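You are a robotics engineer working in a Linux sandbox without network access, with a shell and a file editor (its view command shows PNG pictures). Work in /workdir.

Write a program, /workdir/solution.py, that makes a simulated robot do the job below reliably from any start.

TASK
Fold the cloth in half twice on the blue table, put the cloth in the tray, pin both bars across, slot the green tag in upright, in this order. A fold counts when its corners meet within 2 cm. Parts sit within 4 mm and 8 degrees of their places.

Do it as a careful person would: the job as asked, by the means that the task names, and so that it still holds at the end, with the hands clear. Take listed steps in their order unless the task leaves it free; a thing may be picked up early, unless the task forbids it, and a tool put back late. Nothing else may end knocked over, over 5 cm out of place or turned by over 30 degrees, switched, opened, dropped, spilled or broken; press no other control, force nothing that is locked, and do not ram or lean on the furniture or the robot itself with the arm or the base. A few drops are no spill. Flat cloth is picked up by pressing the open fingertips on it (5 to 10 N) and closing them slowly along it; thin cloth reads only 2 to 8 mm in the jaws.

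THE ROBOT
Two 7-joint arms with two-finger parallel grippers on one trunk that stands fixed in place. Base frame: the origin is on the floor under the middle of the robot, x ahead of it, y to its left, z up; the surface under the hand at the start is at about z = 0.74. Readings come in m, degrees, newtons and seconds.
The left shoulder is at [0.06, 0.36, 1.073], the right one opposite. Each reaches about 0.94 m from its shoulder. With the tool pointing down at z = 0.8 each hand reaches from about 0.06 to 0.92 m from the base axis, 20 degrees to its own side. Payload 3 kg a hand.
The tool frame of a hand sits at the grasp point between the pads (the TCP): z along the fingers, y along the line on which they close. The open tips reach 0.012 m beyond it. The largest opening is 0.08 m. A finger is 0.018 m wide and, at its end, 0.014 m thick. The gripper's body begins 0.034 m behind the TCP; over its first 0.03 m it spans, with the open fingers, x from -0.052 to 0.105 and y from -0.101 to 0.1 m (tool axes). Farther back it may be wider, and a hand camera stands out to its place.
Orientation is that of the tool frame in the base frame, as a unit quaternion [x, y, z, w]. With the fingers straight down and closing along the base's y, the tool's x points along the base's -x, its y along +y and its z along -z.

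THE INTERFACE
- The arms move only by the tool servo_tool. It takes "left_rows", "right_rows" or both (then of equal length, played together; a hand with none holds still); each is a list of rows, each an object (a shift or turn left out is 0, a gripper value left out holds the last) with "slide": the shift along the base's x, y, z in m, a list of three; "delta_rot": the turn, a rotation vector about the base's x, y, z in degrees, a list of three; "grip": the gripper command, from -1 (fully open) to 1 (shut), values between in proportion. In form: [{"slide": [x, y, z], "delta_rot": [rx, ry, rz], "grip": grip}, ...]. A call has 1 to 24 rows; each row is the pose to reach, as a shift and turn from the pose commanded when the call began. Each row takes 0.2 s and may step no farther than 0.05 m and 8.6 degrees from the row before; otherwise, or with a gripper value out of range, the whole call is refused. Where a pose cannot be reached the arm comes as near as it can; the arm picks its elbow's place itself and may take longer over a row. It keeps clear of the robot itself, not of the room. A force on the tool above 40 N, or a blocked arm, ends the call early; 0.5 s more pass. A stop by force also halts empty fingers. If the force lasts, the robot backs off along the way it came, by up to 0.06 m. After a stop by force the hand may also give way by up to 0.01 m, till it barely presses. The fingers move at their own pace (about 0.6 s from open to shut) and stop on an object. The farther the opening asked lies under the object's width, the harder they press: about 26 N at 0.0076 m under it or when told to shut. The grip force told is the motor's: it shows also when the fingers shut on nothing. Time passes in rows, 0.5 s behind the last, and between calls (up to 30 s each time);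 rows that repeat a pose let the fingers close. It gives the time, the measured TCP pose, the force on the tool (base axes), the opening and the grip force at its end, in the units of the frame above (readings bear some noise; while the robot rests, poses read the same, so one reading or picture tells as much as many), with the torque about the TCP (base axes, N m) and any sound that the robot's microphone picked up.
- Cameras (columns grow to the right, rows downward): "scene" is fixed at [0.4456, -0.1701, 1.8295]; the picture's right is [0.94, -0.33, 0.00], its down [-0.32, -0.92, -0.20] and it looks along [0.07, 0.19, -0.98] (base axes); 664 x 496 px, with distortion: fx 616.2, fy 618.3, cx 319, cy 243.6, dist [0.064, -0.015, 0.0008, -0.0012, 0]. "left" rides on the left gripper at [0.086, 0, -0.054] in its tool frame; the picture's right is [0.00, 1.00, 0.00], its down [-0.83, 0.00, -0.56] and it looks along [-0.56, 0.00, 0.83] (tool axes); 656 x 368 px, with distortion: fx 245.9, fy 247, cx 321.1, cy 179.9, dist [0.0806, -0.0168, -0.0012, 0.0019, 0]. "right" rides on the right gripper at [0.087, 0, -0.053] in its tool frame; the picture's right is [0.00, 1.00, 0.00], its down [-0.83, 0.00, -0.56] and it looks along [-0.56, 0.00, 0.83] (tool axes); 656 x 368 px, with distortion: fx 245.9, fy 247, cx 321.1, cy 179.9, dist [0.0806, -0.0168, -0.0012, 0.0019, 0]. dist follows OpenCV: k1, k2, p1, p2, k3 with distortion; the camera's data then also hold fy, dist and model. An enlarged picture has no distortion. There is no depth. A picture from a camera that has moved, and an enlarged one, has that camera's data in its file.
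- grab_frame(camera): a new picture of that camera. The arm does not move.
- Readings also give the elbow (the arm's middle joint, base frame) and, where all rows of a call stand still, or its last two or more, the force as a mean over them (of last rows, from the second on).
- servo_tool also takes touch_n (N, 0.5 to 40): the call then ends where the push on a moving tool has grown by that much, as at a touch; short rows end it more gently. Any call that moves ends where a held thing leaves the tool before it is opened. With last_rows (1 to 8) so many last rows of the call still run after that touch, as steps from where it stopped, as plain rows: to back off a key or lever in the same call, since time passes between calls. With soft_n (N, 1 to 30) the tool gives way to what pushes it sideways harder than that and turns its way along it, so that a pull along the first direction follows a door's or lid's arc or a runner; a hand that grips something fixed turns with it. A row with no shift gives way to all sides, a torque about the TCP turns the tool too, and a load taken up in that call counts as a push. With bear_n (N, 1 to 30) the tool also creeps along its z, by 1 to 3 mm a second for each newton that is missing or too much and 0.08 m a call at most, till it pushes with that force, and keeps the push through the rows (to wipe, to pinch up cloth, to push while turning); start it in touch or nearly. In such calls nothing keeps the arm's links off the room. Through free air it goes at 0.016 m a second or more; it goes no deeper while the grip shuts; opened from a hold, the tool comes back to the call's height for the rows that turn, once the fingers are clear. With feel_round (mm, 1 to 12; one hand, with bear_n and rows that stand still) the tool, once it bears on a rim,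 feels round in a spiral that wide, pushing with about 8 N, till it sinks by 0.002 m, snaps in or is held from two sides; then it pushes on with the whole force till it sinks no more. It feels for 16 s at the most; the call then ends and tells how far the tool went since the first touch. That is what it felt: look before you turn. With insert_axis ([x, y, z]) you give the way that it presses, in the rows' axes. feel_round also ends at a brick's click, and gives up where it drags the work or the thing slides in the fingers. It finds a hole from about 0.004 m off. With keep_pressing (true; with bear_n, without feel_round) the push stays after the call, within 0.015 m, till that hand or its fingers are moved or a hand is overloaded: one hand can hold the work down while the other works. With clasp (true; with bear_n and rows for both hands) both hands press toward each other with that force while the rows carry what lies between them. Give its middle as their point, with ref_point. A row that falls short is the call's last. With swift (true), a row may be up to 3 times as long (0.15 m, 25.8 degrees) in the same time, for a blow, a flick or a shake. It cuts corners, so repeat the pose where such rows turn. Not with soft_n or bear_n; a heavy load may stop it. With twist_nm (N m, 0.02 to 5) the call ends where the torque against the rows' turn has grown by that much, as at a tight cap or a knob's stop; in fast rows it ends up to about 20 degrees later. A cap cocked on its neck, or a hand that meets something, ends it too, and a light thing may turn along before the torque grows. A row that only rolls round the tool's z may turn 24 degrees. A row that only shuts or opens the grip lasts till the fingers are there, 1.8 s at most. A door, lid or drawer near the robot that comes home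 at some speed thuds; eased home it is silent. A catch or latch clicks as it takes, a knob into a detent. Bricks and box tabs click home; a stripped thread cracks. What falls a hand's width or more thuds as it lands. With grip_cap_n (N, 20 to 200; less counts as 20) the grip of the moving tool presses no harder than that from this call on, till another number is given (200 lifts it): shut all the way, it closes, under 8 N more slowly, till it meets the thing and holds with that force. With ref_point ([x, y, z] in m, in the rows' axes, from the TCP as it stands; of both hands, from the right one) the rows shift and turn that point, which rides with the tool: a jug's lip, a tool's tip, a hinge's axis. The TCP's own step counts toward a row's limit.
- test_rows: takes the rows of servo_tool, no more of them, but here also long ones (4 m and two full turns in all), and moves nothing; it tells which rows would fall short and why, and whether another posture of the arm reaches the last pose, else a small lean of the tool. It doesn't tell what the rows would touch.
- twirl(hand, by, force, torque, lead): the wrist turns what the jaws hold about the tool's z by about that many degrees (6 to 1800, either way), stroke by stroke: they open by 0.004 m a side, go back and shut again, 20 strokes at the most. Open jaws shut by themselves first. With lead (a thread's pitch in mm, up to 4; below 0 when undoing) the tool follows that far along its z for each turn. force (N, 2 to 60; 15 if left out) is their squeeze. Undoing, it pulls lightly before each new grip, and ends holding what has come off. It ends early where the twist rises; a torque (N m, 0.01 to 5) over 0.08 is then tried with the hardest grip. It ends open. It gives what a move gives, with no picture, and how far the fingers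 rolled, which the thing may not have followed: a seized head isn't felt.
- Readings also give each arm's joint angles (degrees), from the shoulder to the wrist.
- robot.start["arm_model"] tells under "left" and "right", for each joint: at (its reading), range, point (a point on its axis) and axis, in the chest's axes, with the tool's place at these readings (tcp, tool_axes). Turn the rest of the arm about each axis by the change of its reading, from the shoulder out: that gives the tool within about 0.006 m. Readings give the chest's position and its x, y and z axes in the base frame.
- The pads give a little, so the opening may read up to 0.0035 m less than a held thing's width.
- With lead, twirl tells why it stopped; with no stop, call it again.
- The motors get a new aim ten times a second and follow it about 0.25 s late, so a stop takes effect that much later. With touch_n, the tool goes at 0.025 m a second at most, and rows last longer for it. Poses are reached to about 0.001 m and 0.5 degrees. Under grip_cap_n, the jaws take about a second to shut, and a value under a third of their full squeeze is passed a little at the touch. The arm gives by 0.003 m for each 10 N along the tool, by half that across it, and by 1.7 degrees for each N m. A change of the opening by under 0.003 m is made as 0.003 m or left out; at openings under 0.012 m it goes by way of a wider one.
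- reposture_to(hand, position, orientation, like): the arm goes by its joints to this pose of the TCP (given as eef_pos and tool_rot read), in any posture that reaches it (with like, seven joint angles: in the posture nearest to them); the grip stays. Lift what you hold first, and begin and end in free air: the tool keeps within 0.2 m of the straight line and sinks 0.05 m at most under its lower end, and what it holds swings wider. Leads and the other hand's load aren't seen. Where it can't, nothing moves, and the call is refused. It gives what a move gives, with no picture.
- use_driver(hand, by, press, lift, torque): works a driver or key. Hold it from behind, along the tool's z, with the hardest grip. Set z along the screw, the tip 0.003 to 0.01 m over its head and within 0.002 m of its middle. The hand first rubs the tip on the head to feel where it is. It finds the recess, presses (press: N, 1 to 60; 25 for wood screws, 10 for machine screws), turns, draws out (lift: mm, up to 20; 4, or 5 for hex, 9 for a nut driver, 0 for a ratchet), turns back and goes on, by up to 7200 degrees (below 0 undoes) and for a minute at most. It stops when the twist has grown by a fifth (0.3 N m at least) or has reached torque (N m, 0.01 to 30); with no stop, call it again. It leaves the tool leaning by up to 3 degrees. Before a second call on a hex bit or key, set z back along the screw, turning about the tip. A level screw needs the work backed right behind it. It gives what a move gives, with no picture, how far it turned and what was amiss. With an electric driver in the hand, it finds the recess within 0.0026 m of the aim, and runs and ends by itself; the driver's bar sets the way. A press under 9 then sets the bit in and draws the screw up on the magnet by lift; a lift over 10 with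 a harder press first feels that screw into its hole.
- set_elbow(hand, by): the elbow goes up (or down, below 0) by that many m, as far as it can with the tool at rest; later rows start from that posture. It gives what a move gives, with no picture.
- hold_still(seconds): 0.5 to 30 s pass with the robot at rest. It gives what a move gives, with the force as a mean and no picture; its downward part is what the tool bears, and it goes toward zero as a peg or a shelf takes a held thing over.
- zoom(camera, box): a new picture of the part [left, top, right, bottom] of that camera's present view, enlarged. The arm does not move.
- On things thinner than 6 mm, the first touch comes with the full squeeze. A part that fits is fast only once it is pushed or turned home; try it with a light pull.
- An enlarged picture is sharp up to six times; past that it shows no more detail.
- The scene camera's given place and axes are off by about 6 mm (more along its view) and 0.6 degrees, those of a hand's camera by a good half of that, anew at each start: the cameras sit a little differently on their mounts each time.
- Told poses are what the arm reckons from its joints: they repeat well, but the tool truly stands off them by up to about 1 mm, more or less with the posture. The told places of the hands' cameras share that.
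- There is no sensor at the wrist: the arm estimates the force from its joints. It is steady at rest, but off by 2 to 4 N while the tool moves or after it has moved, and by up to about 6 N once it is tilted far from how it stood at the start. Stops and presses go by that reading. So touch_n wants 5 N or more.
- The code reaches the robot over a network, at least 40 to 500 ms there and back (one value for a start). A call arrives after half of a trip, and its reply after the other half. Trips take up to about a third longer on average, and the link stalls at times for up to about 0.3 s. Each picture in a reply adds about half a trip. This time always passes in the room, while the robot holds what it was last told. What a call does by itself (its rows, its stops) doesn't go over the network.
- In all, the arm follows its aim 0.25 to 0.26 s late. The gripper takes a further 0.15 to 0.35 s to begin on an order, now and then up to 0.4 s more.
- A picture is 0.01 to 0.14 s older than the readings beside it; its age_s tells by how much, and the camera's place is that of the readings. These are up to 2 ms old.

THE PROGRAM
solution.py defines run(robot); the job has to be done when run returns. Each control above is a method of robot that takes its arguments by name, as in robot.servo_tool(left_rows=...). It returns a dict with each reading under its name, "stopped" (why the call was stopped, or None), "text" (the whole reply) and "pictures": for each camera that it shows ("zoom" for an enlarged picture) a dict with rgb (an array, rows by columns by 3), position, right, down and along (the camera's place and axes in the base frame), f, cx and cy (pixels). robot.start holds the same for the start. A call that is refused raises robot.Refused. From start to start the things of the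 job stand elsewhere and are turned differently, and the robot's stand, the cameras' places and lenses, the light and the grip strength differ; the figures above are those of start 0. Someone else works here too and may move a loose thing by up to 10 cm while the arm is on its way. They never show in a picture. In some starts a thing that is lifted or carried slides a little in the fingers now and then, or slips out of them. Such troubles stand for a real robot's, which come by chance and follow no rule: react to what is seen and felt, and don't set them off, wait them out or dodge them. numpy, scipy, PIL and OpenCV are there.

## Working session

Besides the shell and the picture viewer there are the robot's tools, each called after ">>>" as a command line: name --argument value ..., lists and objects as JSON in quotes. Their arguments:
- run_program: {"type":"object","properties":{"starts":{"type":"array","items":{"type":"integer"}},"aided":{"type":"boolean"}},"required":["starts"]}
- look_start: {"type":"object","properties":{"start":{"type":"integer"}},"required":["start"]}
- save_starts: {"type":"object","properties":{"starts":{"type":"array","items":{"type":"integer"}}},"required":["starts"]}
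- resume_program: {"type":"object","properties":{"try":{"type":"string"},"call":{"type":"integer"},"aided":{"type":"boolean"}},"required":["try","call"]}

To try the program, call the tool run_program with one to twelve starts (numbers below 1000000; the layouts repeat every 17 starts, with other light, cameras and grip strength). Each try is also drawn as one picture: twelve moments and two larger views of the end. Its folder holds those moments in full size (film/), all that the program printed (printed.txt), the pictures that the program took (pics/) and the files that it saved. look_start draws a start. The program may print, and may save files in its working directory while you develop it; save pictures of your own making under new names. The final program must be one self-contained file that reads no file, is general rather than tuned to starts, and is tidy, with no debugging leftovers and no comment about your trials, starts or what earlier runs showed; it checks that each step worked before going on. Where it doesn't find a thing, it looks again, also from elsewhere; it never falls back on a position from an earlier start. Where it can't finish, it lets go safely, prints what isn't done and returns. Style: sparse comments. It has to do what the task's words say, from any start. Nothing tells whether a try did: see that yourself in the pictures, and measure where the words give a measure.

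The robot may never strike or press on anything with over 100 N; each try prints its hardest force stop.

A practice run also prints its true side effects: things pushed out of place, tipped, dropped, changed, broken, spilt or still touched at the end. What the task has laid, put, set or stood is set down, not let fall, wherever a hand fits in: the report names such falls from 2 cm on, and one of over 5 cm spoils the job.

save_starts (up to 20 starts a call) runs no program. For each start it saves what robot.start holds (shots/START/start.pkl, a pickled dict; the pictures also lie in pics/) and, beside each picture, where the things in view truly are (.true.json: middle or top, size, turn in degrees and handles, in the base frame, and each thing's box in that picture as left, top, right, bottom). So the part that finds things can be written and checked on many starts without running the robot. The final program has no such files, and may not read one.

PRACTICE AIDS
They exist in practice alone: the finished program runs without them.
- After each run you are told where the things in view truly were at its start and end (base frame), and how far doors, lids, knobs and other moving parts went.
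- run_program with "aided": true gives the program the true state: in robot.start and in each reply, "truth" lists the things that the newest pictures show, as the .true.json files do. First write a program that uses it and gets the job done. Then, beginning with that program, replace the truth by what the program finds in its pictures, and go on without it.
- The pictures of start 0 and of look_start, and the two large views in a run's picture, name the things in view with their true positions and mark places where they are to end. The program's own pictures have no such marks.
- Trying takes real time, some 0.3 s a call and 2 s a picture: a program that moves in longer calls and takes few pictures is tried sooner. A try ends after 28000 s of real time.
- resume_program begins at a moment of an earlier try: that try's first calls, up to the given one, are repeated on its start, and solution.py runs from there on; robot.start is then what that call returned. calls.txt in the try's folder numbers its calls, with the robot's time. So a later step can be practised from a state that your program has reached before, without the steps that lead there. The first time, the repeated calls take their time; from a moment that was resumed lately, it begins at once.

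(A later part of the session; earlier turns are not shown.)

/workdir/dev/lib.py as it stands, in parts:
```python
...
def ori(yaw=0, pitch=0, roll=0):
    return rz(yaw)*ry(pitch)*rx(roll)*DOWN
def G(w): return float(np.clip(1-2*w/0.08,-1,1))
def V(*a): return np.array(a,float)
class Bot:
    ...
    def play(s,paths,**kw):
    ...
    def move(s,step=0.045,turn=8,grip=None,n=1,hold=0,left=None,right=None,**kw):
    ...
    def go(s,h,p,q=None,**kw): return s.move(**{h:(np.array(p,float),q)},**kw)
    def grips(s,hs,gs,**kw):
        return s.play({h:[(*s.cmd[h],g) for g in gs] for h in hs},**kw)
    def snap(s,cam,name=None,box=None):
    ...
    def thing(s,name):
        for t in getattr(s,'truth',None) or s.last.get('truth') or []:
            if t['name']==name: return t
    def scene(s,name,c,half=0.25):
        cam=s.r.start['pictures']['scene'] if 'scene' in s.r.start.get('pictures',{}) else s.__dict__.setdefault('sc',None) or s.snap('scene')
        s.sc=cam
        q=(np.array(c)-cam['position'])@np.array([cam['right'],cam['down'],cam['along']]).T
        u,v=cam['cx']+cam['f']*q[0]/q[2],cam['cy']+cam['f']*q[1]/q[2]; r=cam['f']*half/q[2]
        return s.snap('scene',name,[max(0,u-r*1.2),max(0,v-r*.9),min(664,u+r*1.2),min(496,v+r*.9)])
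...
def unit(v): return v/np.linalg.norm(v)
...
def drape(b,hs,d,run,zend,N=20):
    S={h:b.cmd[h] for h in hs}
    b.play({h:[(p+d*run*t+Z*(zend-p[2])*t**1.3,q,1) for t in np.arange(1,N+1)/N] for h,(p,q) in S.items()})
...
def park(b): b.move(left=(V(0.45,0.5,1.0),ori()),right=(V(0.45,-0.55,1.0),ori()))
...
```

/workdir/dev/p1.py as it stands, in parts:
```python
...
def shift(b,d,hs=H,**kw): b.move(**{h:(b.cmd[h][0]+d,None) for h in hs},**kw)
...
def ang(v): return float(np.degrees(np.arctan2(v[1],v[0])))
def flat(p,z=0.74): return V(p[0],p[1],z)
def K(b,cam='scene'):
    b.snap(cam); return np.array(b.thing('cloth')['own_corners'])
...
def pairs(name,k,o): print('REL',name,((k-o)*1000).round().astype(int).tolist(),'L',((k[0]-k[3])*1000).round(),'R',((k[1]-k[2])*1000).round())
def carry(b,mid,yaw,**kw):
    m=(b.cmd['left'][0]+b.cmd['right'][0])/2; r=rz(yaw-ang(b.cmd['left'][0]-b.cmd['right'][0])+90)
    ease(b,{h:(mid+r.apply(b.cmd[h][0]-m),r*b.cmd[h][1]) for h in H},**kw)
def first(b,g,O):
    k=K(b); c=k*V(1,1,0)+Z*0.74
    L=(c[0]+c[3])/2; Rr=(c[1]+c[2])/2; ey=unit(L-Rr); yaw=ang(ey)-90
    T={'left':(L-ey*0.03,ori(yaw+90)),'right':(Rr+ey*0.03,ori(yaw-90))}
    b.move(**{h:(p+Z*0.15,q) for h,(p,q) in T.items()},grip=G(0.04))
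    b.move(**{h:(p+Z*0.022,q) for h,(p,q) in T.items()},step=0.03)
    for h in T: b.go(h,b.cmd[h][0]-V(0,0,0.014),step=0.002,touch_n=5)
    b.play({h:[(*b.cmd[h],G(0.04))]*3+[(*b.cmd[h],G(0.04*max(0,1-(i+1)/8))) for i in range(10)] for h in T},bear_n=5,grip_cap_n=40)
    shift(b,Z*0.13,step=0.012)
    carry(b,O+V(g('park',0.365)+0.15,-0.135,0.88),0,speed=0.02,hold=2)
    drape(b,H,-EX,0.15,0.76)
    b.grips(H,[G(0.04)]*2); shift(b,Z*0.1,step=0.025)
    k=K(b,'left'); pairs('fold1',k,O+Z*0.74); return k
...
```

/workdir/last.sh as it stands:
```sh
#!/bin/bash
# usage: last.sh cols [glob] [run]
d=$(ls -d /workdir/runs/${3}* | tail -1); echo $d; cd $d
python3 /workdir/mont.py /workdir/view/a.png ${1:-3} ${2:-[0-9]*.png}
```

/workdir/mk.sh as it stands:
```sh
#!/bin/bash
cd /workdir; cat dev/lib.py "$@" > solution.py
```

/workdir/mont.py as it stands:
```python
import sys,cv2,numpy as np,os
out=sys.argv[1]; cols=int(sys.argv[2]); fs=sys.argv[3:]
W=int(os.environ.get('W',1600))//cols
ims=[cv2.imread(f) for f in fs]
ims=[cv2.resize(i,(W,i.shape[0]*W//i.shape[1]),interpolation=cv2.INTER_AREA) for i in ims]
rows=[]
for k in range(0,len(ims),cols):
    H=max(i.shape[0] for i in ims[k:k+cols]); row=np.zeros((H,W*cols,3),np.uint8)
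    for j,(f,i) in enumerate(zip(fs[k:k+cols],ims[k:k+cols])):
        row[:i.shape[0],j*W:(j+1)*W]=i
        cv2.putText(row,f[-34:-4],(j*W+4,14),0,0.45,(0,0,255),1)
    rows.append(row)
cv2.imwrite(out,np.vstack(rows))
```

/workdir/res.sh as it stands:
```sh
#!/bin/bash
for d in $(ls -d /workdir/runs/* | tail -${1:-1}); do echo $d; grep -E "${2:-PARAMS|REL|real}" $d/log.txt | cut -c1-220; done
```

View /workdir/runs/025_start0/film.png

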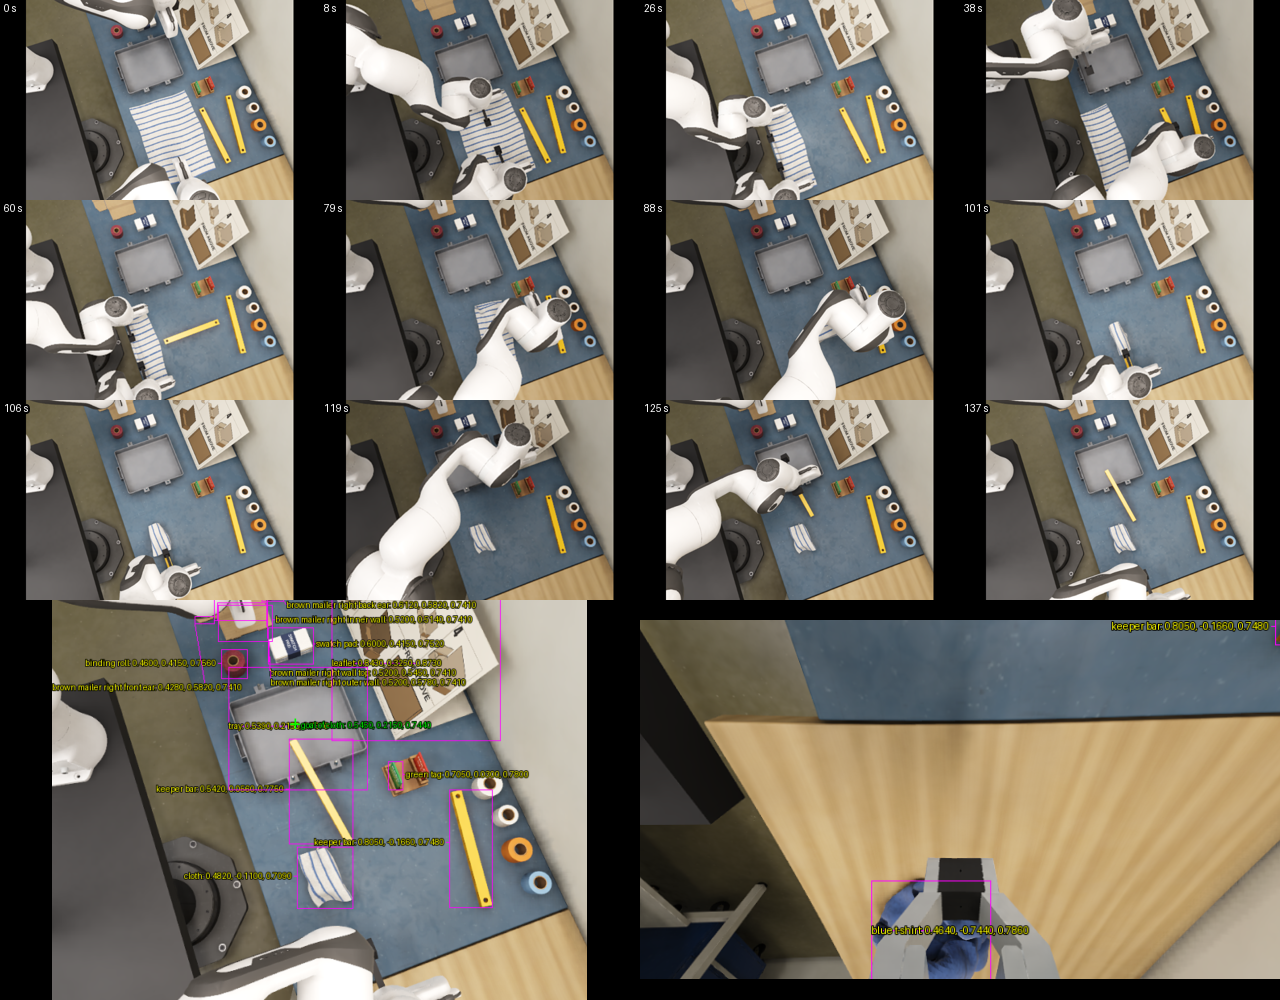

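```bash
cd /workdir && cut -c1-250 runs/025_start0/log.txt | sed -n 1,50p; ls runs/025_start0/pics
```

```text
t=2.3 l p=[0.4498 0.5    1.0003] c=[0.45 0.5  1.  ] F=[ 0.9 -0.4 -0.4] w=0.08 gf=0.2 | r p=[ 0.4495 -0.5507  0.9997] c=[ 0.45 -0.55  1.  ] F=[-1.6 -1.4  1.2] w=0.08 gf=0.0 
t=6.5 l p=[0.5252 0.0236 0.8903] c=[0.5251 0.0235 0.89  ] F=[1.7 0.9 0.5] w=0.0401 gf=0.1 | r p=[ 0.5253 -0.2763  0.8897] c=[ 0.5259 -0.2765  0.89  ] F=[-0.9 -1.  -1. ] w=0.0401 gf=0.1 
t=8.2 l p=[0.5253 0.0229 0.7617] c=[0.5251 0.0235 0.762 ] F=[-0.2 -0.8  0.4] w=0.0401 gf=0.0 | r p=[ 0.5257 -0.2767  0.7619] c=[ 0.5259 -0.2765  0.762 ] F=[0.  0.2 1.4] w=0.0401 gf=0.1 
t=10.4 l p=[0.5254 0.0229 0.7541] c=[0.5254 0.0229 0.7541] F=[1.1 0.9 1. ] w=0.0401 gf=0.1 stopped in row 7 (left hand): the force on the tool changed by as much as was asked; the c
t=12.9 r p=[ 0.5263 -0.2766  0.7531] c=[ 0.5263 -0.2766  0.7531] F=[-0.5  0.1  2. ] w=0.0401 gf=0.1 stopped in row 8 (right hand): the force on the tool changed by as much as was asked; the 
t=16.6 l p=[0.5258 0.0225 0.7537] c=[0.5258 0.0225 0.7537] F=[0.5 1.8 5.4] w=0.0023 gf=25.4 | r p=[ 0.5257 -0.2761  0.7527] c=[ 0.5257 -0.2761  0.7527] F=[-1.8 -0.8  4.9] w=0.0023 gf=25.4 
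t=19.5 l p=[0.5251 0.0229 0.8814] c=[0.5258 0.0225 0.8837] F=[ 0.3  0.3 -1.1] w=0.0023 gf=26.1 | r p=[ 0.5252 -0.2758  0.8815] c=[ 0.5257 -0.2761  0.8827] F=[-1.2 -0.5 -1.3] w=0.0023 gf=25.6 
t=21.0 l p=[0.5144 0.0146 0.8781] c=[0.515  0.0143 0.8805] F=[ 2.1  0.8 -0.7] w=0.0023 gf=26.3 | r p=[ 0.5149 -0.2849  0.8782] c=[ 0.515  -0.2843  0.8795] F=[-1.6  0.8 -1.8] w=0.0023 gf=26.2 
t=25.7 l p=[0.3646 0.0155 0.758 ] c=[0.365  0.0143 0.76  ] F=[2.5 0.4 1. ] w=0.0023 gf=26.1 | r p=[ 0.3651 -0.2841  0.7593] c=[ 0.365  -0.2843  0.76  ] F=[0.4 0.3 0.5] w=0.0023 gf=26.0 
t=27.7 l p=[0.3646 0.015  0.7576] c=[0.365  0.0143 0.76  ] F=[1.9 1.4 0.5] w=0.0403 gf=0.0 | r p=[ 0.3651 -0.2842  0.7593] c=[ 0.365  -0.2843  0.76  ] F=[0.3 0.2 0.1] w=0.0403 gf=0.0 
t=29.2 l p=[0.3653 0.0156 0.8569] c=[0.365  0.0143 0.86  ] F=[-0.2 -0.3 -1.4] w=0.0403 gf=0.0 | r p=[ 0.3648 -0.2848  0.8583] c=[ 0.365  -0.2843  0.86  ] F=[ 0.8 -0.5 -1.5] w=0.0403 gf=0.1 
REL fold1 [[474, 51, 1], [475, -308, 1], [478, -317, 2], [474, 42, 3]] L [ 0.  9. -2.] R [-3.  9. -1.]
t=31.4 l p=[0.4491 0.2001 0.9977] c=[0.45 0.2  1.  ] F=[ 0.2 -0.9 -0.7] w=0.0403 gf=0.1 
t=34.1 r p=[ 0.7068 -0.2394  0.8536] c=[ 0.7072 -0.2389  0.8545] F=[ 0.4 -0.4  0.6] w=0.0502 gf=0.0 
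t=35.6 r p=[ 0.7075 -0.2384  0.7539] c=[ 0.7072 -0.2389  0.7545] F=[-0.3 -0.1 -0.2] w=0.0502 gf=0.1 
t=37.6 r p=[ 0.7069 -0.2396  0.7536] c=[ 0.7072 -0.2389  0.7545] F=[-0.3  0.3 -0.6] w=0.0217 gf=26.1 
t=39.2 r p=[ 0.7068 -0.2399  0.853 ] c=[ 0.7072 -0.2389  0.8545] F=[-0.2  0.1 -2.7] w=0.0217 gf=26.2 
t=42.1 r p=[ 0.6752 -0.1336  0.8534] c=[ 0.675  -0.133   0.8545] F=[-2.  -2.1  0.4] w=0.0217 gf=26.2 
t=43.8 r p=[ 0.6758 -0.1336  0.7541] c=[ 0.675 -0.133  0.755] F=[-2.5  0.   1.2] w=0.0217 gf=25.9 
t=45.2 r p=[ 0.6755 -0.1336  0.754 ] c=[ 0.675 -0.133  0.755] F=[-2.7  0.3  0.9] w=0.0498 gf=0.1 
t=46.5 r p=[ 0.6748 -0.1334  0.8534] c=[ 0.675  -0.133   0.8545] F=[-1.5 -1.1 -0.4] w=0.0498 gf=0.0 
t=49.9 l p=[0.3684 0.0164 0.8315] c=[0.3692 0.0158 0.8345] F=[-0.2  0.6 -1. ] w=0.0503 gf=0.0 | r p=[ 0.3713 -0.2837  0.8332] c=[ 0.3713 -0.2832  0.8345] F=[0.5 0.3 0. ] w=0.0498 gf=0.0 
t=51.4 l p=[0.3695 0.0162 0.7544] c=[0.3692 0.0158 0.7545] F=[0.  1.8 5.5] w=0.0503 gf=0.1 | r p=[ 0.3715 -0.2833  0.754 ] c=[ 0.3713 -0.2832  0.7545] F=[-2.3 -0.8  1.7] w=0.0498 gf=0.4 
t=60.2 l p=[0.3692 0.0156 0.7543] c=[0.3692 0.0158 0.7545] F=[-0.2  0.8  6.8] w=0.0032 gf=26.1 | r p=[ 0.3711 -0.2829  0.7541] c=[ 0.3713 -0.2832  0.7545] F=[-0.3  0.6  3.7] w=0.008 gf=6.7 
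t=64.0 l p=[0.4487 0.0169 0.9021] c=[0.4492 0.0163 0.9045] F=[-0.8  0.1 -1.3] w=0.003 gf=26.3 | r p=[ 0.451  -0.2834  0.9037] c=[ 0.4513 -0.2827  0.9045] F=[ 0.5  1.2 -0.9] w=0.008 gf=5.9 
t=67.9 l p=[0.6712 0.0048 0.8933] c=[0.6715 0.0044 0.895 ] F=[0.  1.3 0.1] w=0.003 gf=25.9 | r p=[ 0.6584 -0.2947  0.8938] c=[ 0.6585 -0.2944  0.895 ] F=[-0.5  0.9 -1.9] w=0.008 gf=6.6 
t=72.7 l p=[0.5155 0.0052 0.7613] c=[0.5165 0.0044 0.764 ] F=[ 1.5  1.1 -0.9] w=0.003 gf=26.2 | r p=[ 0.5031 -0.2944  0.7634] c=[ 0.5035 -0.2944  0.764 ] F=[-1.9  1.5  0.2] w=0.008 gf=6.5 
t=74.2 l p=[0.5158 0.0051 0.7615] c=[0.5165 0.0044 0.764 ] F=[ 1.5  1.4 -0.9] w=0.0401 gf=0.0 | r p=[ 0.5033 -0.2945  0.7634] c=[ 0.5035 -0.2944  0.764 ] F=[-1.8  1.1  0.1] w=0.0399 gf=0.0 
t=75.7 l p=[0.5164 0.0051 0.8611] c=[0.5165 0.0044 0.864 ] F=[0.  0.1 0. ] w=0.0401 gf=0.1 | r p=[ 0.5035 -0.2952  0.8625] c=[ 0.5035 -0.2944  0.864 ] F=[-0.5 -1.9 -2.7] w=0.0399 gf=0.2 
REL across [[138, 144, 1], [33, -182, 1], [98, -197, 1], [112, 126, 3]] L [26. 18. -2.] R [-65.  15.   0.]
REL bar [0.616, -0.134, 0.748] 0.0 [ 0.49   -0.133   0.7545]
REL strip off -27.2 yaw -10.39 len 329.9
t=79.2 l p=[0.4995 0.4208 0.9982] c=[0.5  0.42 1.  ] F=[ 0.2  0.3 -0.2] w=0.0502 gf=0.0 | r p=[ 0.7003 -0.1338  0.8538] c=[ 0.7    -0.133   0.8545] F=[-1.5 -0.5 -0.3] w=0.05 gf=0.0 
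t=80.7 r p=[ 0.7005 -0.1329  0.7543] c=[ 0.7    -0.133   0.7545] F=[-1.5  0.   1. ] w=0.05 gf=0.1 
t=82.5 r p=[ 0.7002 -0.1332  0.7535] c=[ 0.7    -0.133   0.7545] F=[-2.3 -0.6  0.5] w=0.0217 gf=26.1 
t=87.5 r p=[ 0.7002 -0.1336  0.9535] c=[ 0.7    -0.133   0.9545] F=[ 0.4 -1.5 -2.1] w=0.0217 gf=26.2 
REL hang [[0, -9, 12], [25, 6, -17], [-25, -14, -21], [-1, 18, 27]] splay -0.5 delta 38.5 from tcp [ 122.    2. -157.] top 0.964 ctr [0.541, -0.134, 0.881] GAP 62
t=93.3 r p=[ 0.6444 -0.2605  0.954 ] c=[ 0.6443 -0.2602  0.955 ] F=[-2.1  1.4 -1.2] w=0.0217 gf=25.6 
t=95.4 r p=[ 0.6403 -0.2705  0.9534] c=[ 0.64  -0.27   0.955] F=[-1.9  1.9 -0.3] w=0.0217 gf=25.6 
REL hang [[3, -8, 12], [24, 6, -17], [-28, -19, -21], [2, 20, 27]] splay 4.0 delta 38.5 from tcp [ 125.    1. -158.] top 0.964 ctr [0.639, -0.109, 0.881] GAP 69
t=101.3 r p=[ 0.475  -0.2706  0.7865] c=[ 0.475  -0.27    0.7875] F=[-0.5 -0.8 -0.4] w=0.0217 gf=26.2 
REL table0 [[2, -8, 12], [24, 6, -17], [-28, -19, -21], [1, 20, 26]] splay 3.5 delta 12.5 from tcp [ 125.    1. -156.] top 0.798 ctr [0.475, -0.108, 0.714] GAP 68
t=103.5 r p=[ 0.4528 -0.2708  0.7862] c=[ 0.4528 -0.27    0.7871] F=[-0.4 -2.2 -1.8] w=0.0217 gf=25.9 
REL table1 [[5, -17, 10], [30, 12, -18], [-30, -18, -18], [-4, 23, 26]] splay 1.0 delta 6.0 from tcp [ 123.   24. -155.] top 0.793 ctr [0.474, -0.108, 0.713] GAP 67
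t=106.3 r p=[ 0.4779 -0.2703  0.758 ] c=[ 0.4778 -0.27    0.7585] F=[-3.1  0.7  1.9] w=0.0217 gf=26.2 
REL down [[5, -17, 10], [30, 11, -18], [-30, -18, -18], [-4, 23, 26]] splay 1.0 delta 6.5 from tcp [ 123.   -1. -126.] top 0.791 ctr [0.476, -0.108, 0.711] GAP 67
t=112.1 r p=[ 0.6076 -0.2699  0.9986] c=[ 0.6078 -0.27    1.    ] F=[-0.8  0.8 -3.4] w=0.0217 gf=25.7 
REL hang [[5, -17, 10], [30, 11, -18], [-30, -18, -18], [-4, 23, 26]] splay 1.0 delta 36.0 from tcp [ 123. -131. -368.] top 0.781 ctr [0.482, -0.11, 0.709] GAP 67
t=117.4 r p=[0.6449 0.0794 0.9987] c=[0.645 0.08  1.   ] F=[-1.5 -1.1 -0.7] w=0.0217 gf=25.8 
t=119.0 r p=[0.6451 0.0795 0.958 ] c=[0.645 0.08  0.959] F=[-1.3  0.5  0.4] w=0.0217 gf=26.2 
000_left.json
000_left.png
000_right.json
000_right.png
000_scene.json
000_scene.png
002_scene.json
002_scene.png
003_scene.json
003_scene.png
017_left.json
017_left.png
020_scene.json
020_scene.png
043_left.json
043_left.png
050_scene.json
050_scene.png
054_scene.json
054_scene.png
057_scene.json
057_scene.png
059_scene.json
059_scene.png
061_scene.json
061_scene.png
064_scene.json
064_scene.png
069_scene.json
069_scene.png
071_scene.json
071_scene.png
076_scene.json
076_scene.png
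077_zoom.json
077_zoom.png
```

```bash
cd /workdir && python3 mont.py view/a.png 2 runs/025_start0/pics/017_left.png runs/025_start0/pics/043_left.png runs/025_start1/pics/043_left.png runs/025_start2/pics/043_left.png; grep -E "t=(4[5-9]|5|6|7)" runs/025_start1/log.txt | cut -c1-200 | sed -n 3,12p;  grep -E "t=(3|4|5|6|7)[0-9]" runs/025_start2/log.txt | cut -c1-200; cat runs/025_start0/calls.txt | sed -n 15,55p | cut -c1-80
```

```text
t=46.5 r p=[ 0.6815 -0.1355  0.8521] c=[ 0.683  -0.1358  0.8545] F=[-0.5  1.3 -0.8] w=0.0497 gf=0.1 
t=50.4 l p=[0.3797 0.0156 0.8316] c=[0.38   0.0151 0.8345] F=[-0.3  0.9 -0.6] w=0.0504 gf=0.1 | r p=[ 0.3695 -0.2787  0.833 ] c=[ 0.3701 -0.2795  0.8345] F=[ 0.8  0.7 -0.3] w=0.0497 gf=0.1 
t=51.8 l p=[0.3812 0.0157 0.7548] c=[0.38   0.0151 0.7545] F=[ 0.2  0.9 11.5] w=0.0497 gf=0.0 | r p=[ 0.3702 -0.2784  0.7541] c=[ 0.3701 -0.2795  0.7545] F=[-0.1  1.2  5.4] w=0.0493 gf=0.0 
t=61.6 l p=[0.3814 0.0143 0.755 ] c=[0.38   0.0151 0.7545] F=[ 0.6 -1.1 10.8] w=0.0032 gf=25.3 | r p=[ 0.3702 -0.2774  0.7543] c=[ 0.3701 -0.2795  0.7545] F=[0.6 4.1 6.1] w=0.0065 gf=3.7 
t=65.3 l p=[0.4599 0.0128 0.9011] c=[0.46   0.0124 0.9045] F=[0.6 0.6 0.3] w=0.0029 gf=25.2 | r p=[ 0.4495 -0.2813  0.9029] c=[ 0.45   -0.2822  0.9045] F=[ 0.2  2.  -0.7] w=0.0025 gf=24.6 
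t=70.0 l p=[0.679  0.0005 0.8918] c=[ 0.6794 -0.0005  0.895 ] F=[-0.9  0.9  0.3] w=0.0029 gf=26.0 | r p=[ 0.6655 -0.2949  0.8933] c=[ 0.6666 -0.295   0.895 ] F=[ 0.6  1.5 -1.5] w=0.0025 gf=25.1 
t=75.4 l p=[ 0.5234 -0.0005  0.7601] c=[ 0.5244 -0.0005  0.764 ] F=[ 0.7 -1.1  1.1] w=0.0029 gf=24.6 | r p=[ 0.5109 -0.2947  0.763 ] c=[ 0.5116 -0.295   0.764 ] F=[0.4 1.3 0.6] w=0.0025 gf=24.9 
t=76.9 l p=[ 0.5234 -0.0004  0.7601] c=[ 0.5244 -0.0005  0.764 ] F=[ 0.5 -0.5  0.5] w=0.04 gf=0.2 | r p=[ 0.5107 -0.2946  0.7621] c=[ 0.5116 -0.295   0.764 ] F=[ 0.2  0.8 -0.4] w=0.0396 gf=0.0 
t=78.4 l p=[ 0.5238 -0.0003  0.8598] c=[ 0.5244 -0.0005  0.864 ] F=[ 0.7  0.6 -1.4] w=0.04 gf=0.0 | r p=[ 0.5107 -0.295   0.8628] c=[ 0.5116 -0.295   0.864 ] F=[-0.1  1.5 -0.2] w=0.0396 gf=0.1 
t=34.7 l p=[ 0.4151 -0.085   0.7588] c=[ 0.415  -0.0855  0.76  ] F=[0.2 3.  1. ] w=0.0022 gf=25.8 | r p=[ 0.4149 -0.3843  0.7592] c=[ 0.415  -0.3845  0.76  ] F=[2.5 1.4 1.5] w=0.0022 gf=25.8 
t=36.4 l p=[ 0.4153 -0.0847  0.758 ] c=[ 0.415  -0.0855  0.76  ] F=[1.5 2.1 1.2] w=0.0404 gf=0.1 | r p=[ 0.415  -0.3848  0.7594] c=[ 0.415  -0.3845  0.76  ] F=[ 0.4  0.9 -0.1] w=0.0404 gf=0.1 
t=38.1 l p=[ 0.4151 -0.0843  0.8584] c=[ 0.415  -0.0855  0.86  ] F=[ 1.6  1.9 -0.1] w=0.0404 gf=0.1 | r p=[ 0.4144 -0.3849  0.8589] c=[ 0.415  -0.3845  0.86  ] F=[1.3 0.8 0.4] w=0.0404 gf=0.1 
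t=40.8 l p=[0.4994 0.0997 0.9974] c=[0.5 0.1 1. ] F=[2.  2.3 0.7] w=0.0404 gf=0.0 
t=43.8 r p=[ 0.7427 -0.3084  0.8531] c=[ 0.7431 -0.308   0.8545] F=[0.7 0.4 1.2] w=0.0503 gf=0.0 
t=45.5 r p=[ 0.7429 -0.3081  0.754 ] c=[ 0.7431 -0.308   0.7545] F=[0.  1.4 0.5] w=0.0503 gf=0.1 
t=47.2 r p=[ 0.7427 -0.3085  0.7536] c=[ 0.7431 -0.308   0.7545] F=[0.  1.3 1.2] w=0.0217 gf=26.2 
t=48.9 r p=[ 0.7425 -0.3083  0.8534] c=[ 0.7431 -0.308   0.8545] F=[0.8 1.2 0.8] w=0.0217 gf=26.1 
t=50.2 r p=[ 0.7378 -0.288   0.8537] c=[ 0.7378 -0.288   0.8537] F=[ 1.8 -0.8  1.3] w=0.0 gf=20.1 stopped in row 4 (right hand): the held thing left the tool; the commanded pose is now the
t=52.5 r p=[ 0.7295 -0.234   0.7682] c=[ 0.725  -0.2333  0.755 ] F=[ 1.9 -3.4 21. ] w=0.0 gf=20.5 
t=54.6 r p=[ 0.7295 -0.2336  0.7674] c=[ 0.725  -0.2333  0.755 ] F=[0.7 0.1 0.8] w=0.0496 gf=0.1 
t=56.1 r p=[ 0.7248 -0.2332  0.8547] c=[ 0.725  -0.2333  0.8545] F=[-0.2  1.7 -1.2] w=0.0496 gf=0.1 
t=59.4 l p=[ 0.4186 -0.0832  0.8332] c=[ 0.4187 -0.0842  0.8345] F=[2.5 1.6 1. ] w=0.0503 gf=0.1 | r p=[ 0.4205 -0.3834  0.8348] c=[ 0.4208 -0.3837  0.8345] F=[0.3 2.9 1.9] w=0.0496 gf=0.1 
t=61.1 l p=[ 0.4201 -0.083   0.7543] c=[ 0.4187 -0.0842  0.7545] F=[1.1 2.8 6.6] w=0.0503 gf=0.1 | r p=[ 0.4203 -0.3838  0.7554] c=[ 0.4208 -0.3837  0.7545] F=[0.9 1.  0.2] w=0.0496 gf=0.1 
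t=69.3 l p=[ 0.4197 -0.0832  0.7547] c=[ 0.4187 -0.0842  0.7545] F=[0.4 1.7 5.1] w=0.0075 gf=21.9 | r p=[ 0.4201 -0.3837  0.755 ] c=[ 0.4208 -0.3837  0.7545] F=[1.1 0.7 1.4] w=0.0022 gf=25.2 
t=73.9 l p=[ 0.4978 -0.0832  0.9025] c=[ 0.4987 -0.0837  0.9045] F=[2.  1.3 0.6] w=0.0073 gf=21.9 | r p=[ 0.5007 -0.3831  0.9042] c=[ 0.5008 -0.3832  0.9045] F=[0.4 0.7 0.2] w=0.0022 gf=25.7 
t=78.2 l p=[ 0.7208 -0.0944  0.8937] c=[ 0.7215 -0.0956  0.895 ] F=[ 2.3  2.8 -0.7] w=0.0073 gf=22.1 | r p=[ 0.7084 -0.3949  0.8949] c=[ 0.7085 -0.3949  0.895 ] F=[0.7 1.2 1.5] w=0.0022 gf=26.0 
15 31.4 s servo_tool
16 31.6 s grab_frame
17 34.1 s servo_tool
18 35.6 s servo_tool
19 37.6 s servo_tool
20 39.2 s servo_tool
21 42.1 s servo_tool
22 43.8 s servo_tool
23 45.2 s servo_tool
24 46.5 s servo_tool
25 49.9 s servo_tool
26 51.4 s servo_tool
27 60.2 s servo_tool
28 64.0 s servo_tool
29 67.9 s servo_tool
30 72.7 s servo_tool
31 74.2 s servo_tool
32 75.7 s servo_tool
33 75.9 s grab_frame
34 79.2 s servo_tool
35 80.7 s servo_tool
36 82.5 s servo_tool
37 87.5 s servo_tool
38 87.7 s grab_frame
39 93.3 s servo_tool
40 95.4 s servo_tool
41 95.7 s grab_frame
42 101.3 s servo_tool
43 101.5 s grab_frame
44 103.5 s servo_tool
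45 103.8 s grab_frame
46 106.3 s servo_tool
47 106.5 s grab_frame
48 112.1 s servo_tool
49 112.4 s grab_frame
50 117.4 s servo_tool
51 119.0 s servo_tool
52 122.0 s servo_tool
53 122.3 s grab_frame
54 124.3 s servo_tool
55 124.6 s grab_frame
```

View /workdir/view/a.png

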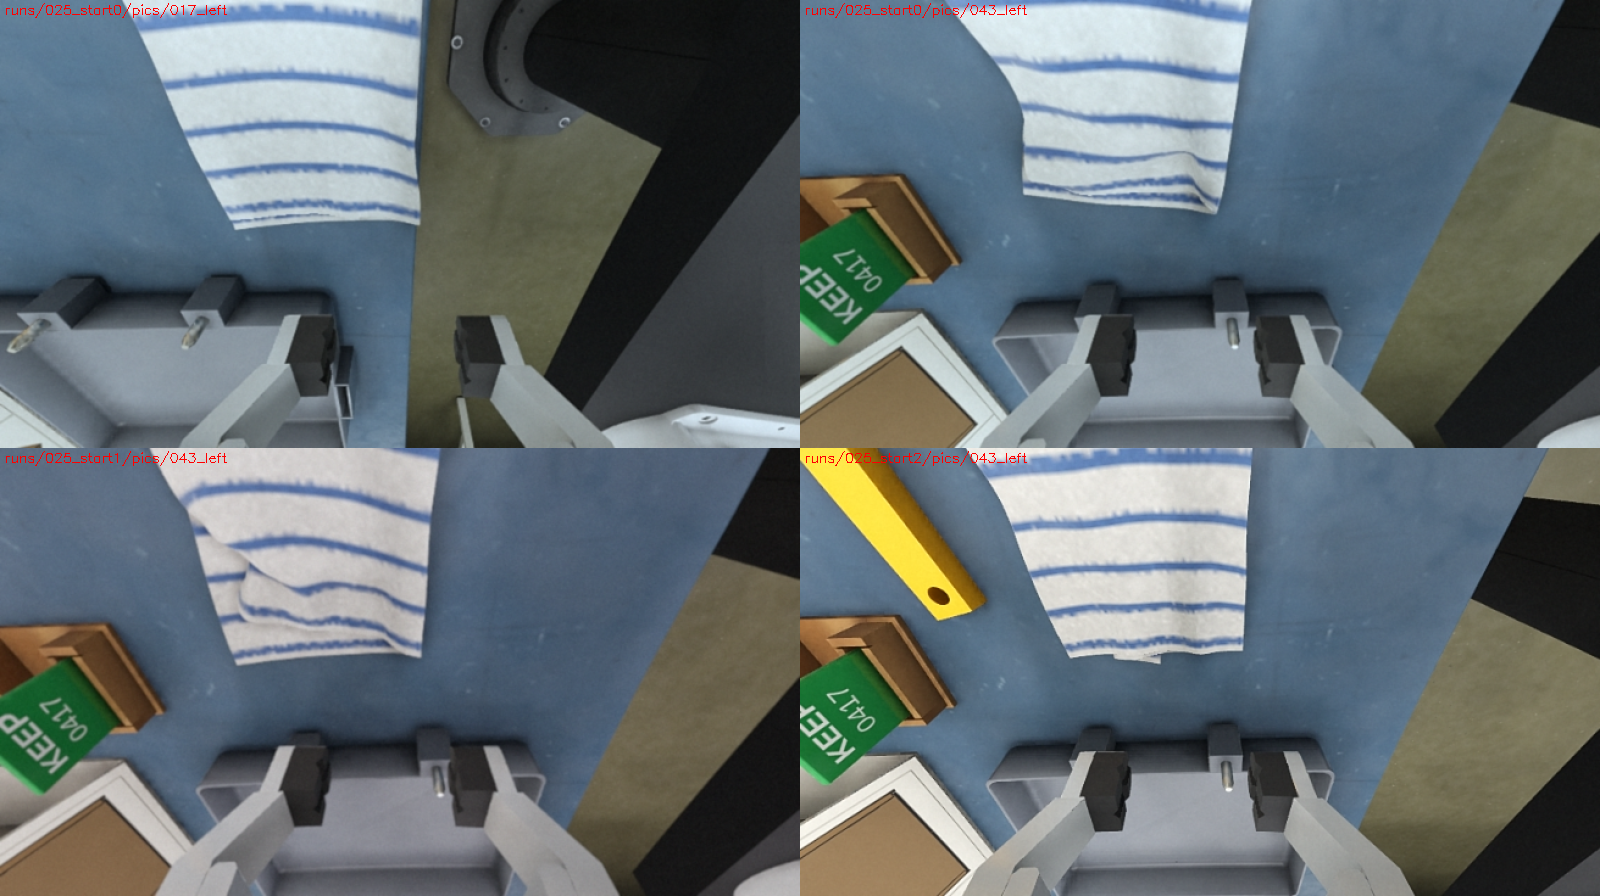

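```bash
cd /workdir && for d in runs/0{09,10,11,12,13,14,15,16,17,18,19,20,21,22}*; do echo "== $d"; cat $d/log.txt $d/printed.txt 2>/dev/null | grep -E "PARAMS|REL|GAPS|gf=(2[0-9]|[3-9]\.)" | awk '/^t=/{ if (match($0,/w=[0-9.]+ gf=[0-9.]+/)) { s=$0; out=""; while (match(s,/w=[0-9.]+ gf=[0-9.]+/)) { out=out" "substr(s,RSTART,RLENGTH); s=substr(s,RSTART+RLENGTH)}; printf "%s;", out }; next} {print ""; printf "%s", substr($0,1,130)}' | cut -c1-230 | tail -9; echo; done
```

```text
== runs/009_start0
 w=0.0108 gf=24.7; w=0.0106 gf=23.6; w=0.0106 gf=24.5; w=0.0106 gf=23.9;
GAPS ['10:135', '20:108', '21:203', '30:59', '31:145', '32:60']

== runs/010_start0
 w=0.0023 gf=24.5; w=0.0029 gf=26.2; w=0.0027 gf=22.6; w=0.0082 gf=25.1; w=0.0027 gf=24.3; w=0.0036 gf=25.5;

== runs/011_start0
 w=0.0044 gf=5.2; w=0.0044 gf=4.5; w=0.0046 gf=5.8;
GAPS ['10:6', '20:7', '21:12', '30:30', '31:31', '32:27']

== runs/012_start0

PARAMS {'cap': 40}
REL pinch [[60, 149, 1], [59, -140, 1], [64, -145, 3], [61, 139, 3]] top 0.777 maxgap 294
REL hang [[55, -11, 16], [46, -16, 22], [51, -19, 21], [61, -10, 36]] top 0.941 maxgap 21
REL end [[58, -34, 1], [45, -54, 2], [51, -59, 1], [63, -47, 3]] top 0.779 maxgap 26
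REL free [[58, -34, 1], [45, -53, 2], [51, -59, 1], [63, -47, 3]] top 0.768 maxgap 26

== runs/013_start0

PARAMS {'cap': 40, 'inset': 0.03, 'dy': 0.008, 'run': 0.17} w=0.0036 gf=21.2;
REL pinch [[44, 141, 1], [41, -154, 1], [51, -156, 2], [46, 126, 2]] top 0.776 maxgap 297 w=0.0036 gf=21.2; w=0.0036 gf=20.8;
REL hang [[35, 19, 21], [32, 1, 1], [42, 4, 14], [38, 18, 41]] top 0.941 maxgap 44 w=0.0036 gf=21.5;
REL end [[38, -21, 6], [25, 1, 1], [43, -26, 1], [43, -38, 5]] top 0.788 maxgap 43
REL free [[38, -20, 6], [25, 1, 1], [43, -26, 1], [43, -38, 5]] top 0.793 maxgap 43

== runs/014_start0

PARAMS {'cap': 40, 'inset': 0.045, 'dy': 0.008, 'w0': 0.06, 'run': 0.15, 'lift': 0.17} w=0.0034 gf=25.8;
REL pinch [[54, 147, 1], [46, -160, 1], [59, -159, 1], [53, 137, 3]] top 0.775 maxgap 307 w=0.0032 gf=25.9; w=0.0032 gf=25.6;
REL hang [[45, 11, 14], [35, -17, 1], [56, 3, 8], [47, 11, 30]] top 0.933 maxgap 42 w=0.0034 gf=26.1;
REL end [[47, -2, 19], [37, -16, 1], [55, 0, 9], [51, -17, 18]] top 0.786 maxgap 25
REL free [[47, -2, 20], [37, -16, 1], [54, 0, 9], [51, -17, 19]] top 0.775 maxgap 26

== runs/015_start0

PARAMS {'across': 0} w=0.0108 gf=26.4;
REL pinch [[59, 296, 1], [55, -28, 1], [61, -35, 3], [59, 287, 3]] top 0.767 maxgap 331 w=0.0106 gf=25.4; w=0.0106 gf=25.7;
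REL hang [[32, 22, 1], [-46, -88, 142], [57, -23, 257], [46, -30, 3]] top 1.046 maxgap 261
REL hang [[32, 22, 1], [-40, -87, 141], [57, -23, 257], [46, -28, 3]] top 1.046 maxgap 261 w=0.0106 gf=26.0;
REL half [[32, 21, 1], [-127, 117, 3], [51, 193, 53], [39, -36, 2]] top 0.847 maxgap 235 w=0.0106 gf=26.3;
REL end [[22, 23, 1], [-137, 79, -8], [35, 68, 17], [43, -43, 1]] top 0.787 maxgap 218
REL open [[20, 10, 1], [-138, 76, -8], [38, 61, 12], [40, -56, 2]] top 0.775 maxgap 222
REL free [[19, 10, 1], [-138, 75, -8], [38, 61, 12], [40, -56, 2]] top 0.775 maxgap 221

== runs/016_start0

PARAMS {'across': 1, 'press': 1} w=0.0061 gf=3.6;
REL pinch [[59, 338, 1], [31, -9, 1], [34, -18, 8], [62, 326, 2]] top 0.763 maxgap 357 w=0.0042 gf=26.1; w=0.0042 gf=25.7;
REL hang [[36, -28, 31], [4, -38, 309], [9, -52, 314], [40, -28, 46]] top 1.1 maxgap 285
REL hang [[45, -27, 32], [4, -38, 309], [9, -52, 314], [48, -26, 47]] top 1.1 maxgap 285 w=0.0042 gf=26.1;
REL half [[23, 34, 1], [-10, 179, 110], [3, 167, 114], [62, 53, 3]] top 0.899 maxgap 184 w=0.0042 gf=26.4;
REL end [[25, 31, 1], [-1, 65, 1], [11, 45, 1], [66, 53, 2]] top 0.794 maxgap 68 w=0.0042 gf=26.0;
REL open [[42, 34, 1], [11, 65, 1], [30, 39, 1], [74, 58, 2]] top 0.792 maxgap 63
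REL free [[43, 33, 1], [11, 64, 2], [27, 33, 1], [74, 58, 2]] top 0.792 maxgap 63

== runs/017_start0
REL hang1 [[-137, 91, 7], [-127, 85, 10], [133, 68, 9], [120, 117, 13]] top 0.927 maxgap 271 w=0.0021 gf=26.4 w=0.0023 gf=26.4;
REL end1 [[-139, 70, 2], [-126, 63, 1], [134, 64, 1], [120, 77, 1]] top 0.8 maxgap 273
REL free1 [[-137, 64, 2], [-124, 58, 1], [136, 67, 1], [122, 79, 1]] top 0.755 maxgap 273 w=0.0 gf=18.7 w=0.0 gf=20.3;
REL pinch2 [[-136, -3, 2], [-123, -9, 1], [137, 0, 1], [123, 12, 1]] top 0.755 maxgap 273
REL pinch2 [[-136, -3, 2], [-123, -9, 1], [137, 0, 1], [123, 12, 1]] top 0.755 maxgap 273 w=0.0 gf=18.6 w=0.0 gf=20.2; w=0.0 gf=18.3 w=0.0 gf=20.6;
REL hang2 [[-136, -3, 2], [-123, -9, 1], [137, 0, 1], [123, 12, 1]] top 0.755 maxgap 273
REL hang2 [[-136, -3, 2], [-123, -9, 1], [137, 0, 1], [123, 12, 1]] top 0.755 maxgap 273 w=0.0 gf=18.9 w=0.0 gf=20.1;
REL end2 [[-136, -3, 2], [-123, -9, 1], [137, 0, 1], [123, 12, 1]] top 0.755 maxgap 273
REL free2 [[-136, -3, 2], [-123, -9, 1], [137, 0, 1], [123, 12, 1]] top 0.755 maxgap 273

== runs/018_start0

PARAMS {'cap': 40, 'inset': 0.072, 'lift': 0.19, 'run': 0.2, 'w0': 0.07, 'dy': 0.002}
REL pinch [[52, 166, 1], [68, -159, 1], [74, -163, 3], [51, 148, 3]] top 0.783 maxgap 330
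REL hang [[39, 18, 13], [51, -5, 20], [69, 4, 31], [34, 15, 37]] top 0.952 maxgap 38
REL end [[37, -26, 1], [39, -39, 1], [71, -55, 1], [32, -45, 5]] top 0.784 maxgap 45
REL free [[37, -25, 1], [39, -39, 1], [71, -54, 1], [32, -43, 5]] top 0.77 maxgap 45

== runs/019_start0

PARAMS {'cap': 40, 'inset': 0.085, 'lift': 0.19, 'run': 0.2, 'w0': 0.07, 'dy': 0.002} w=0.0038 gf=6.7;
REL pinch [[59, 169, 1], [78, -158, 1], [85, -162, 2], [61, 153, 3]] top 0.776 maxgap 332 w=0.0036 gf=5.8; w=0.0036 gf=5.6;
REL hang [[15, 11, 8], [47, 0, 13], [55, 2, 21], [22, 10, 28]] top 0.951 maxgap 43 w=0.0036 gf=6.1;
REL end [[19, -23, 1], [31, -38, 2], [62, -56, 1], [27, -38, 4]] top 0.774 maxgap 54
REL free [[25, -6, 1], [37, -22, 2], [67, -41, 1], [32, -22, 3]] top 0.774 maxgap 55

== runs/020_start0

PARAMS {'cap': 40, 'inset': 0.06, 'lift': 0.19, 'run': 0.2, 'w0': 0.07, 'dy': 0.005, 'tilt': -20} w=0.0032 gf=22.0;
REL pinch [[62, 148, 1], [58, -157, 1], [67, -157, 2], [62, 138, 3]] top 0.773 maxgap 305 w=0.0032 gf=21.9; w=0.0032 gf=22.2;
REL hang [[54, -4, 31], [35, -8, 6], [59, -31, 27], [58, 8, 49]] top 0.955 maxgap 51 w=0.0032 gf=22.5;
REL end [[59, -57, 1], [30, -43, 2], [65, -72, 1], [65, -71, 3]] top 0.779 maxgap 45
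REL free [[58, -40, 1], [28, -28, 2], [64, -56, 1], [64, -54, 3]] top 0.78 maxgap 46

== runs/021_start0

PARAMS {'tilt': -10, 'skip': 1, 'e': 0.125, 'a': 0.025, 'lift': 0.135, 'run': 0.15} w=0.0036 gf=26.0 w=0.0076 gf=23.6;
REL pinch2 [[-109, -1, 3], [-102, -12, 1], [110, 5, 1], [89, 12, 1]] top 0.766 maxgap 219
REL pinch2 [[-109, -1, 3], [-102, -12, 1], [110, 5, 1], [89, 12, 1]] top 0.766 maxgap 219 w=0.0036 gf=26.5 w=0.0068 gf=21.5; w=0.0036 gf=26.0 w=0.0068 gf=21.6;
REL hang2 [[21, 16, 38], [31, -16, 18], [54, 2, 20], [56, 7, 43]] top 0.894 maxgap 42
REL hang2 [[26, 16, 37], [37, -15, 17], [62, 2, 21], [60, 8, 44]] top 0.894 maxgap 42 w=0.0036 gf=26.0 w=0.0074 gf=23.2;
REL end2 [[-57, 14, 1], [-31, -26, 1], [2, -2, 1], [-20, 4, 5]] top 0.773 maxgap 61
REL free2 [[-51, 11, 1], [-25, -29, 1], [11, -9, 1], [-3, -4, 1]] top 0.771 maxgap 65

== runs/022_start0

PARAMS {'w0': 0.06} w=0.0118 gf=26.4;
REL pinch [[48, 346, 1], [25, -8, 1], [28, -17, 1], [50, 334, 2]] top 0.761 maxgap 364 w=0.0118 gf=26.0; w=0.0116 gf=25.5; w=0.0116 gf=25.8;
REL mid [[-1, 5, 1], [48, -280, 14], [-16, -226, 129], [2, -7, 2]] top 0.896 maxgap 289
REL mid [[-1, 5, 1], [47, -278, 12], [-16, -226, 129], [2, -7, 2]] top 0.896 maxgap 287 w=0.0116 gf=26.0;
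REL end [[-1, 5, 1], [73, -148, 1], [-10, -60, 49], [2, -7, 2]] top 0.789 maxgap 169
REL end [[-1, 5, 1], [73, -148, 1], [-10, -60, 49], [2, -7, 2]] top 0.789 maxgap 169
REL open [[-1, 5, 1], [73, -149, 1], [4, -14, 49], [2, -7, 2]] top 0.789 maxgap 170
REL free [[-1, 5, 1], [73, -149, 1], [10, 7, 13], [2, -7, 2]] top 0.781 maxgap 170
```

```bash
cd /workdir && python3 - <<'EOF'
s=open('dev/p1.py').read()
i=s.index('def first(')
open('dev/c.py','w').write(s[:i]+'''
def origin(b): return flat([t for t in b.truth if t['name']=='tray' and 'top' in t][0]['top'],0)-V(0.545,0.215,0)
def first(b,g,O):
    k=K(b); c=k*V(1,1,0)+Z*0.74
    L=(c[0]+c[3])/2; Rr=(c[1]+c[2])/2; ey=unit(L-Rr); yaw=ang(ey)-90
    T={'left':(L-ey*0.03,ori(yaw+90)),'right':(Rr+ey*0.03,ori(yaw-90))}
    b.move(**{h:(p+Z*0.15,q) for h,(p,q) in T.items()},grip=G(0.04))
    b.move(**{h:(p+Z*0.022,q) for h,(p,q) in T.items()},step=0.03)
    for h in T: b.go(h,b.cmd[h][0]-V(0,0,0.014),step=0.002,touch_n=5)
    b.play({h:[(*b.cmd[h],G(0.04))]*3+[(*b.cmd[h],G(0.04*max(0,1-(i+1)/8))) for i in range(10)] for h in T},bear_n=5,grip_cap_n=40)
    shift(b,Z*0.13,step=0.012)
    carry(b,O+V(g('park',0.56)-0.15,-0.135,0.88),0,speed=0.02,hold=2)
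    drape(b,H,EX,0.15,0.76)
    b.grips(H,[G(0.04)]*2); shift(b,Z*0.1,step=0.025)
    k=K(b,'left'); pairs('fold1',k,O+Z*0.74); return k
def shot(b,cam,name,box=None):
    pic=b.snap(cam,None,box); cv2.imwrite(f'{b.n:02d}_{name}.png',pic['rgb'][:,:,::-1]); pickle.dump(dict(pic,truth=b.truth),open(f'{b.n:02d}_{name}.pkl','wb'))
    c=b.thing('cloth'); return np.array(c['own_corners']) if c else None
''')
EOF
cat > dev/e12.py <<'EOF'
def run(robot):
    b=Bot(robot); P={}; g=P.get
    park(b); b.snap('scene'); O=origin(b)
    k=first(b,g,O)
    b.move(left=(V(0.5,0.42,1.0),ori(0)),right=(V(0.5,-0.135,0.9),ori(0)))
    shot(b,'right','over'); b.scene('scene',[0.5,-0.13,0.74],0.22)
EOF
./mk.sh dev/c.py dev/e12.py
```

```text
(no output)
```

>>> run_program --starts '[0]' --aided true

```text
start 0: the program ran to its end; ended at 40 s after 17 calls; force stops 0; side effects: none; picture: runs/026_start0/film.png
truly, at the start (base frame, m): cloth middle [0.53, -0.129, 0.741], its own corners [[0.395, 0.058, 0.741], [0.396, -0.302, 0.742], [0.656, -0.311, 0.741], [0.655, 0.049, 0.741]], 100% lying open; blue table top [0.649, 0.315, 0.74], turned -90.0 degrees; tray top [0.545, 0.215, 0.744], turned -90.0 degrees; keeper bar middle [0.703, -0.179, 0.748], turned -86.0 degrees; keeper bar middle [0.805, -0.166, 0.748], turned -99.0 degrees; green tag middle [0.705, 0.03, 0.78], turned -90.0 degrees; tray middle [0.539, 0.215, 0.767], turned -90.0 degrees; leaflet middle [0.843, 0.325, 0.873], turned -90.0 degrees; swatch pad middle [0.6, 0.415, 0.752], turned -180.0 degrees; binding roll middle [0.46, 0.415, 0.756], turned 90.0 degrees; red tag middle [0.765, 0.03, 0.78], turned -90.0 degrees; brown mailer right inner wall middle [0.52, 0.514, 0.741], turned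 to 0.0 degrees (shut 90.0, open 0.0); brown mailer right wall top middle [0.52, 0.545, 0.741], turned to 0.0 degrees (shut 90.0, open 0.0); brown mailer right back ear middle [0.612, 0.582, 0.741], turned to 0.0 degrees (shut 90.0, open 0.0); brown mailer right outer wall middle [0.52, 0.578, 0.741], turned to 0.0 degrees (shut 90.0, open 0.0)
truly, at the end (base frame, m): cloth middle [0.51, -0.137, 0.742], its own corners [[0.447, 0.05, 0.742], [0.448, -0.31, 0.743], [0.451, -0.317, 0.741], [0.456, 0.04, 0.741]], 53% lying open; blue table top [0.649, 0.315, 0.74], turned -90.0 degrees; tray top [0.545, 0.215, 0.744], turned -90.0 degrees; keeper bar middle [0.703, -0.179, 0.748], turned -86.0 degrees; keeper bar middle [0.805, -0.166, 0.748], turned -99.0 degrees; green tag middle [0.705, 0.03, 0.78], turned -90.0 degrees; binding roll middle [0.46, 0.415, 0.756], turned 90.0 degrees; swatch pad middle [0.6, 0.415, 0.752], turned -180.0 degrees; brown mailer right inner wall middle [0.52, 0.514, 0.741], turned to 0.0 degrees (shut 90.0, open 0.0); brown mailer right wall top middle [0.52, 0.545, 0.741], turned to 0.0 degrees (shut 90.0, open 0.0); brown mailer right outer wall middle [0.52, 0.578, 0.741], turned to 0.0 degrees (shut 90.0, open 0.0); brown mailer right front ear middle [0.428, 0.582, 0.741], turned to -0.0 degrees (shut 90.0, open 0.0); brown mailer right back ear middle [0.612, 0.582, 0.741], turned to 0.0 degrees (shut 90.0, open 0.0); tray middle [0.539, 0.215, 0.767], turned -90.0 degrees; red tag middle [0.765, 0.03, 0.78], turned -90.0 degrees; brown mailer middle [0.52, 0.71, 0.741], turned -90.0 degrees
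truly, parts that move: brown mailer right inner wall turns from 90 (shut) to 0 (open) degrees: 0 at the start, 0 to 0 on the way, 0 at the end; brown mailer right wall top turns from 90 (shut) to 0 (open) degrees: 0 at the start, 0 to 0 on the way, 0 at the end; brown mailer right back ear turns from 90 (shut) to 0 (open) degrees: 0 at the start, 0 to 0 on the way, 0 at the end; brown mailer right outer wall turns from 90 (shut) to 0 (open) degrees: 0 at the start, 0 to 0 on the way, 0 at the end; brown mailer back wall turns from 90 (shut) to 0 (open) degrees: -0 at the start, -0 to -0 on the way, -0 at the end; brown mailer right lid wing turns from 90 (shut) to 0 (open) degrees: 0 at the start, 0 to 0 on the way, 0 at the end; brown mailer right front ear turns from 90 (shut) to 0 (open) degrees: -0 at the start, -0 to -0 on the way, -0 at the end; brown mailer front wall turns from 90 (shut) to 0 (open) degrees: 0 at the start, 0 to 0 on the way, 0 at the end
```

```bash
cd /workdir && ./res.sh 1; tail -4 runs/026_start0/calls.txt; ./last.sh 2
```

```text
/workdir/runs/026_start0
REL fold1 [[447, 50, 2], [448, -310, 3], [451, -317, 1], [456, 40, 1]] L [-9. 10.  1.] R [-3.  7.  2.]
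14 36.0 s grab_frame
15 39.4 s servo_tool
16 39.6 s grab_frame
17 40.0 s zoom
/workdir/runs/026_start0
```

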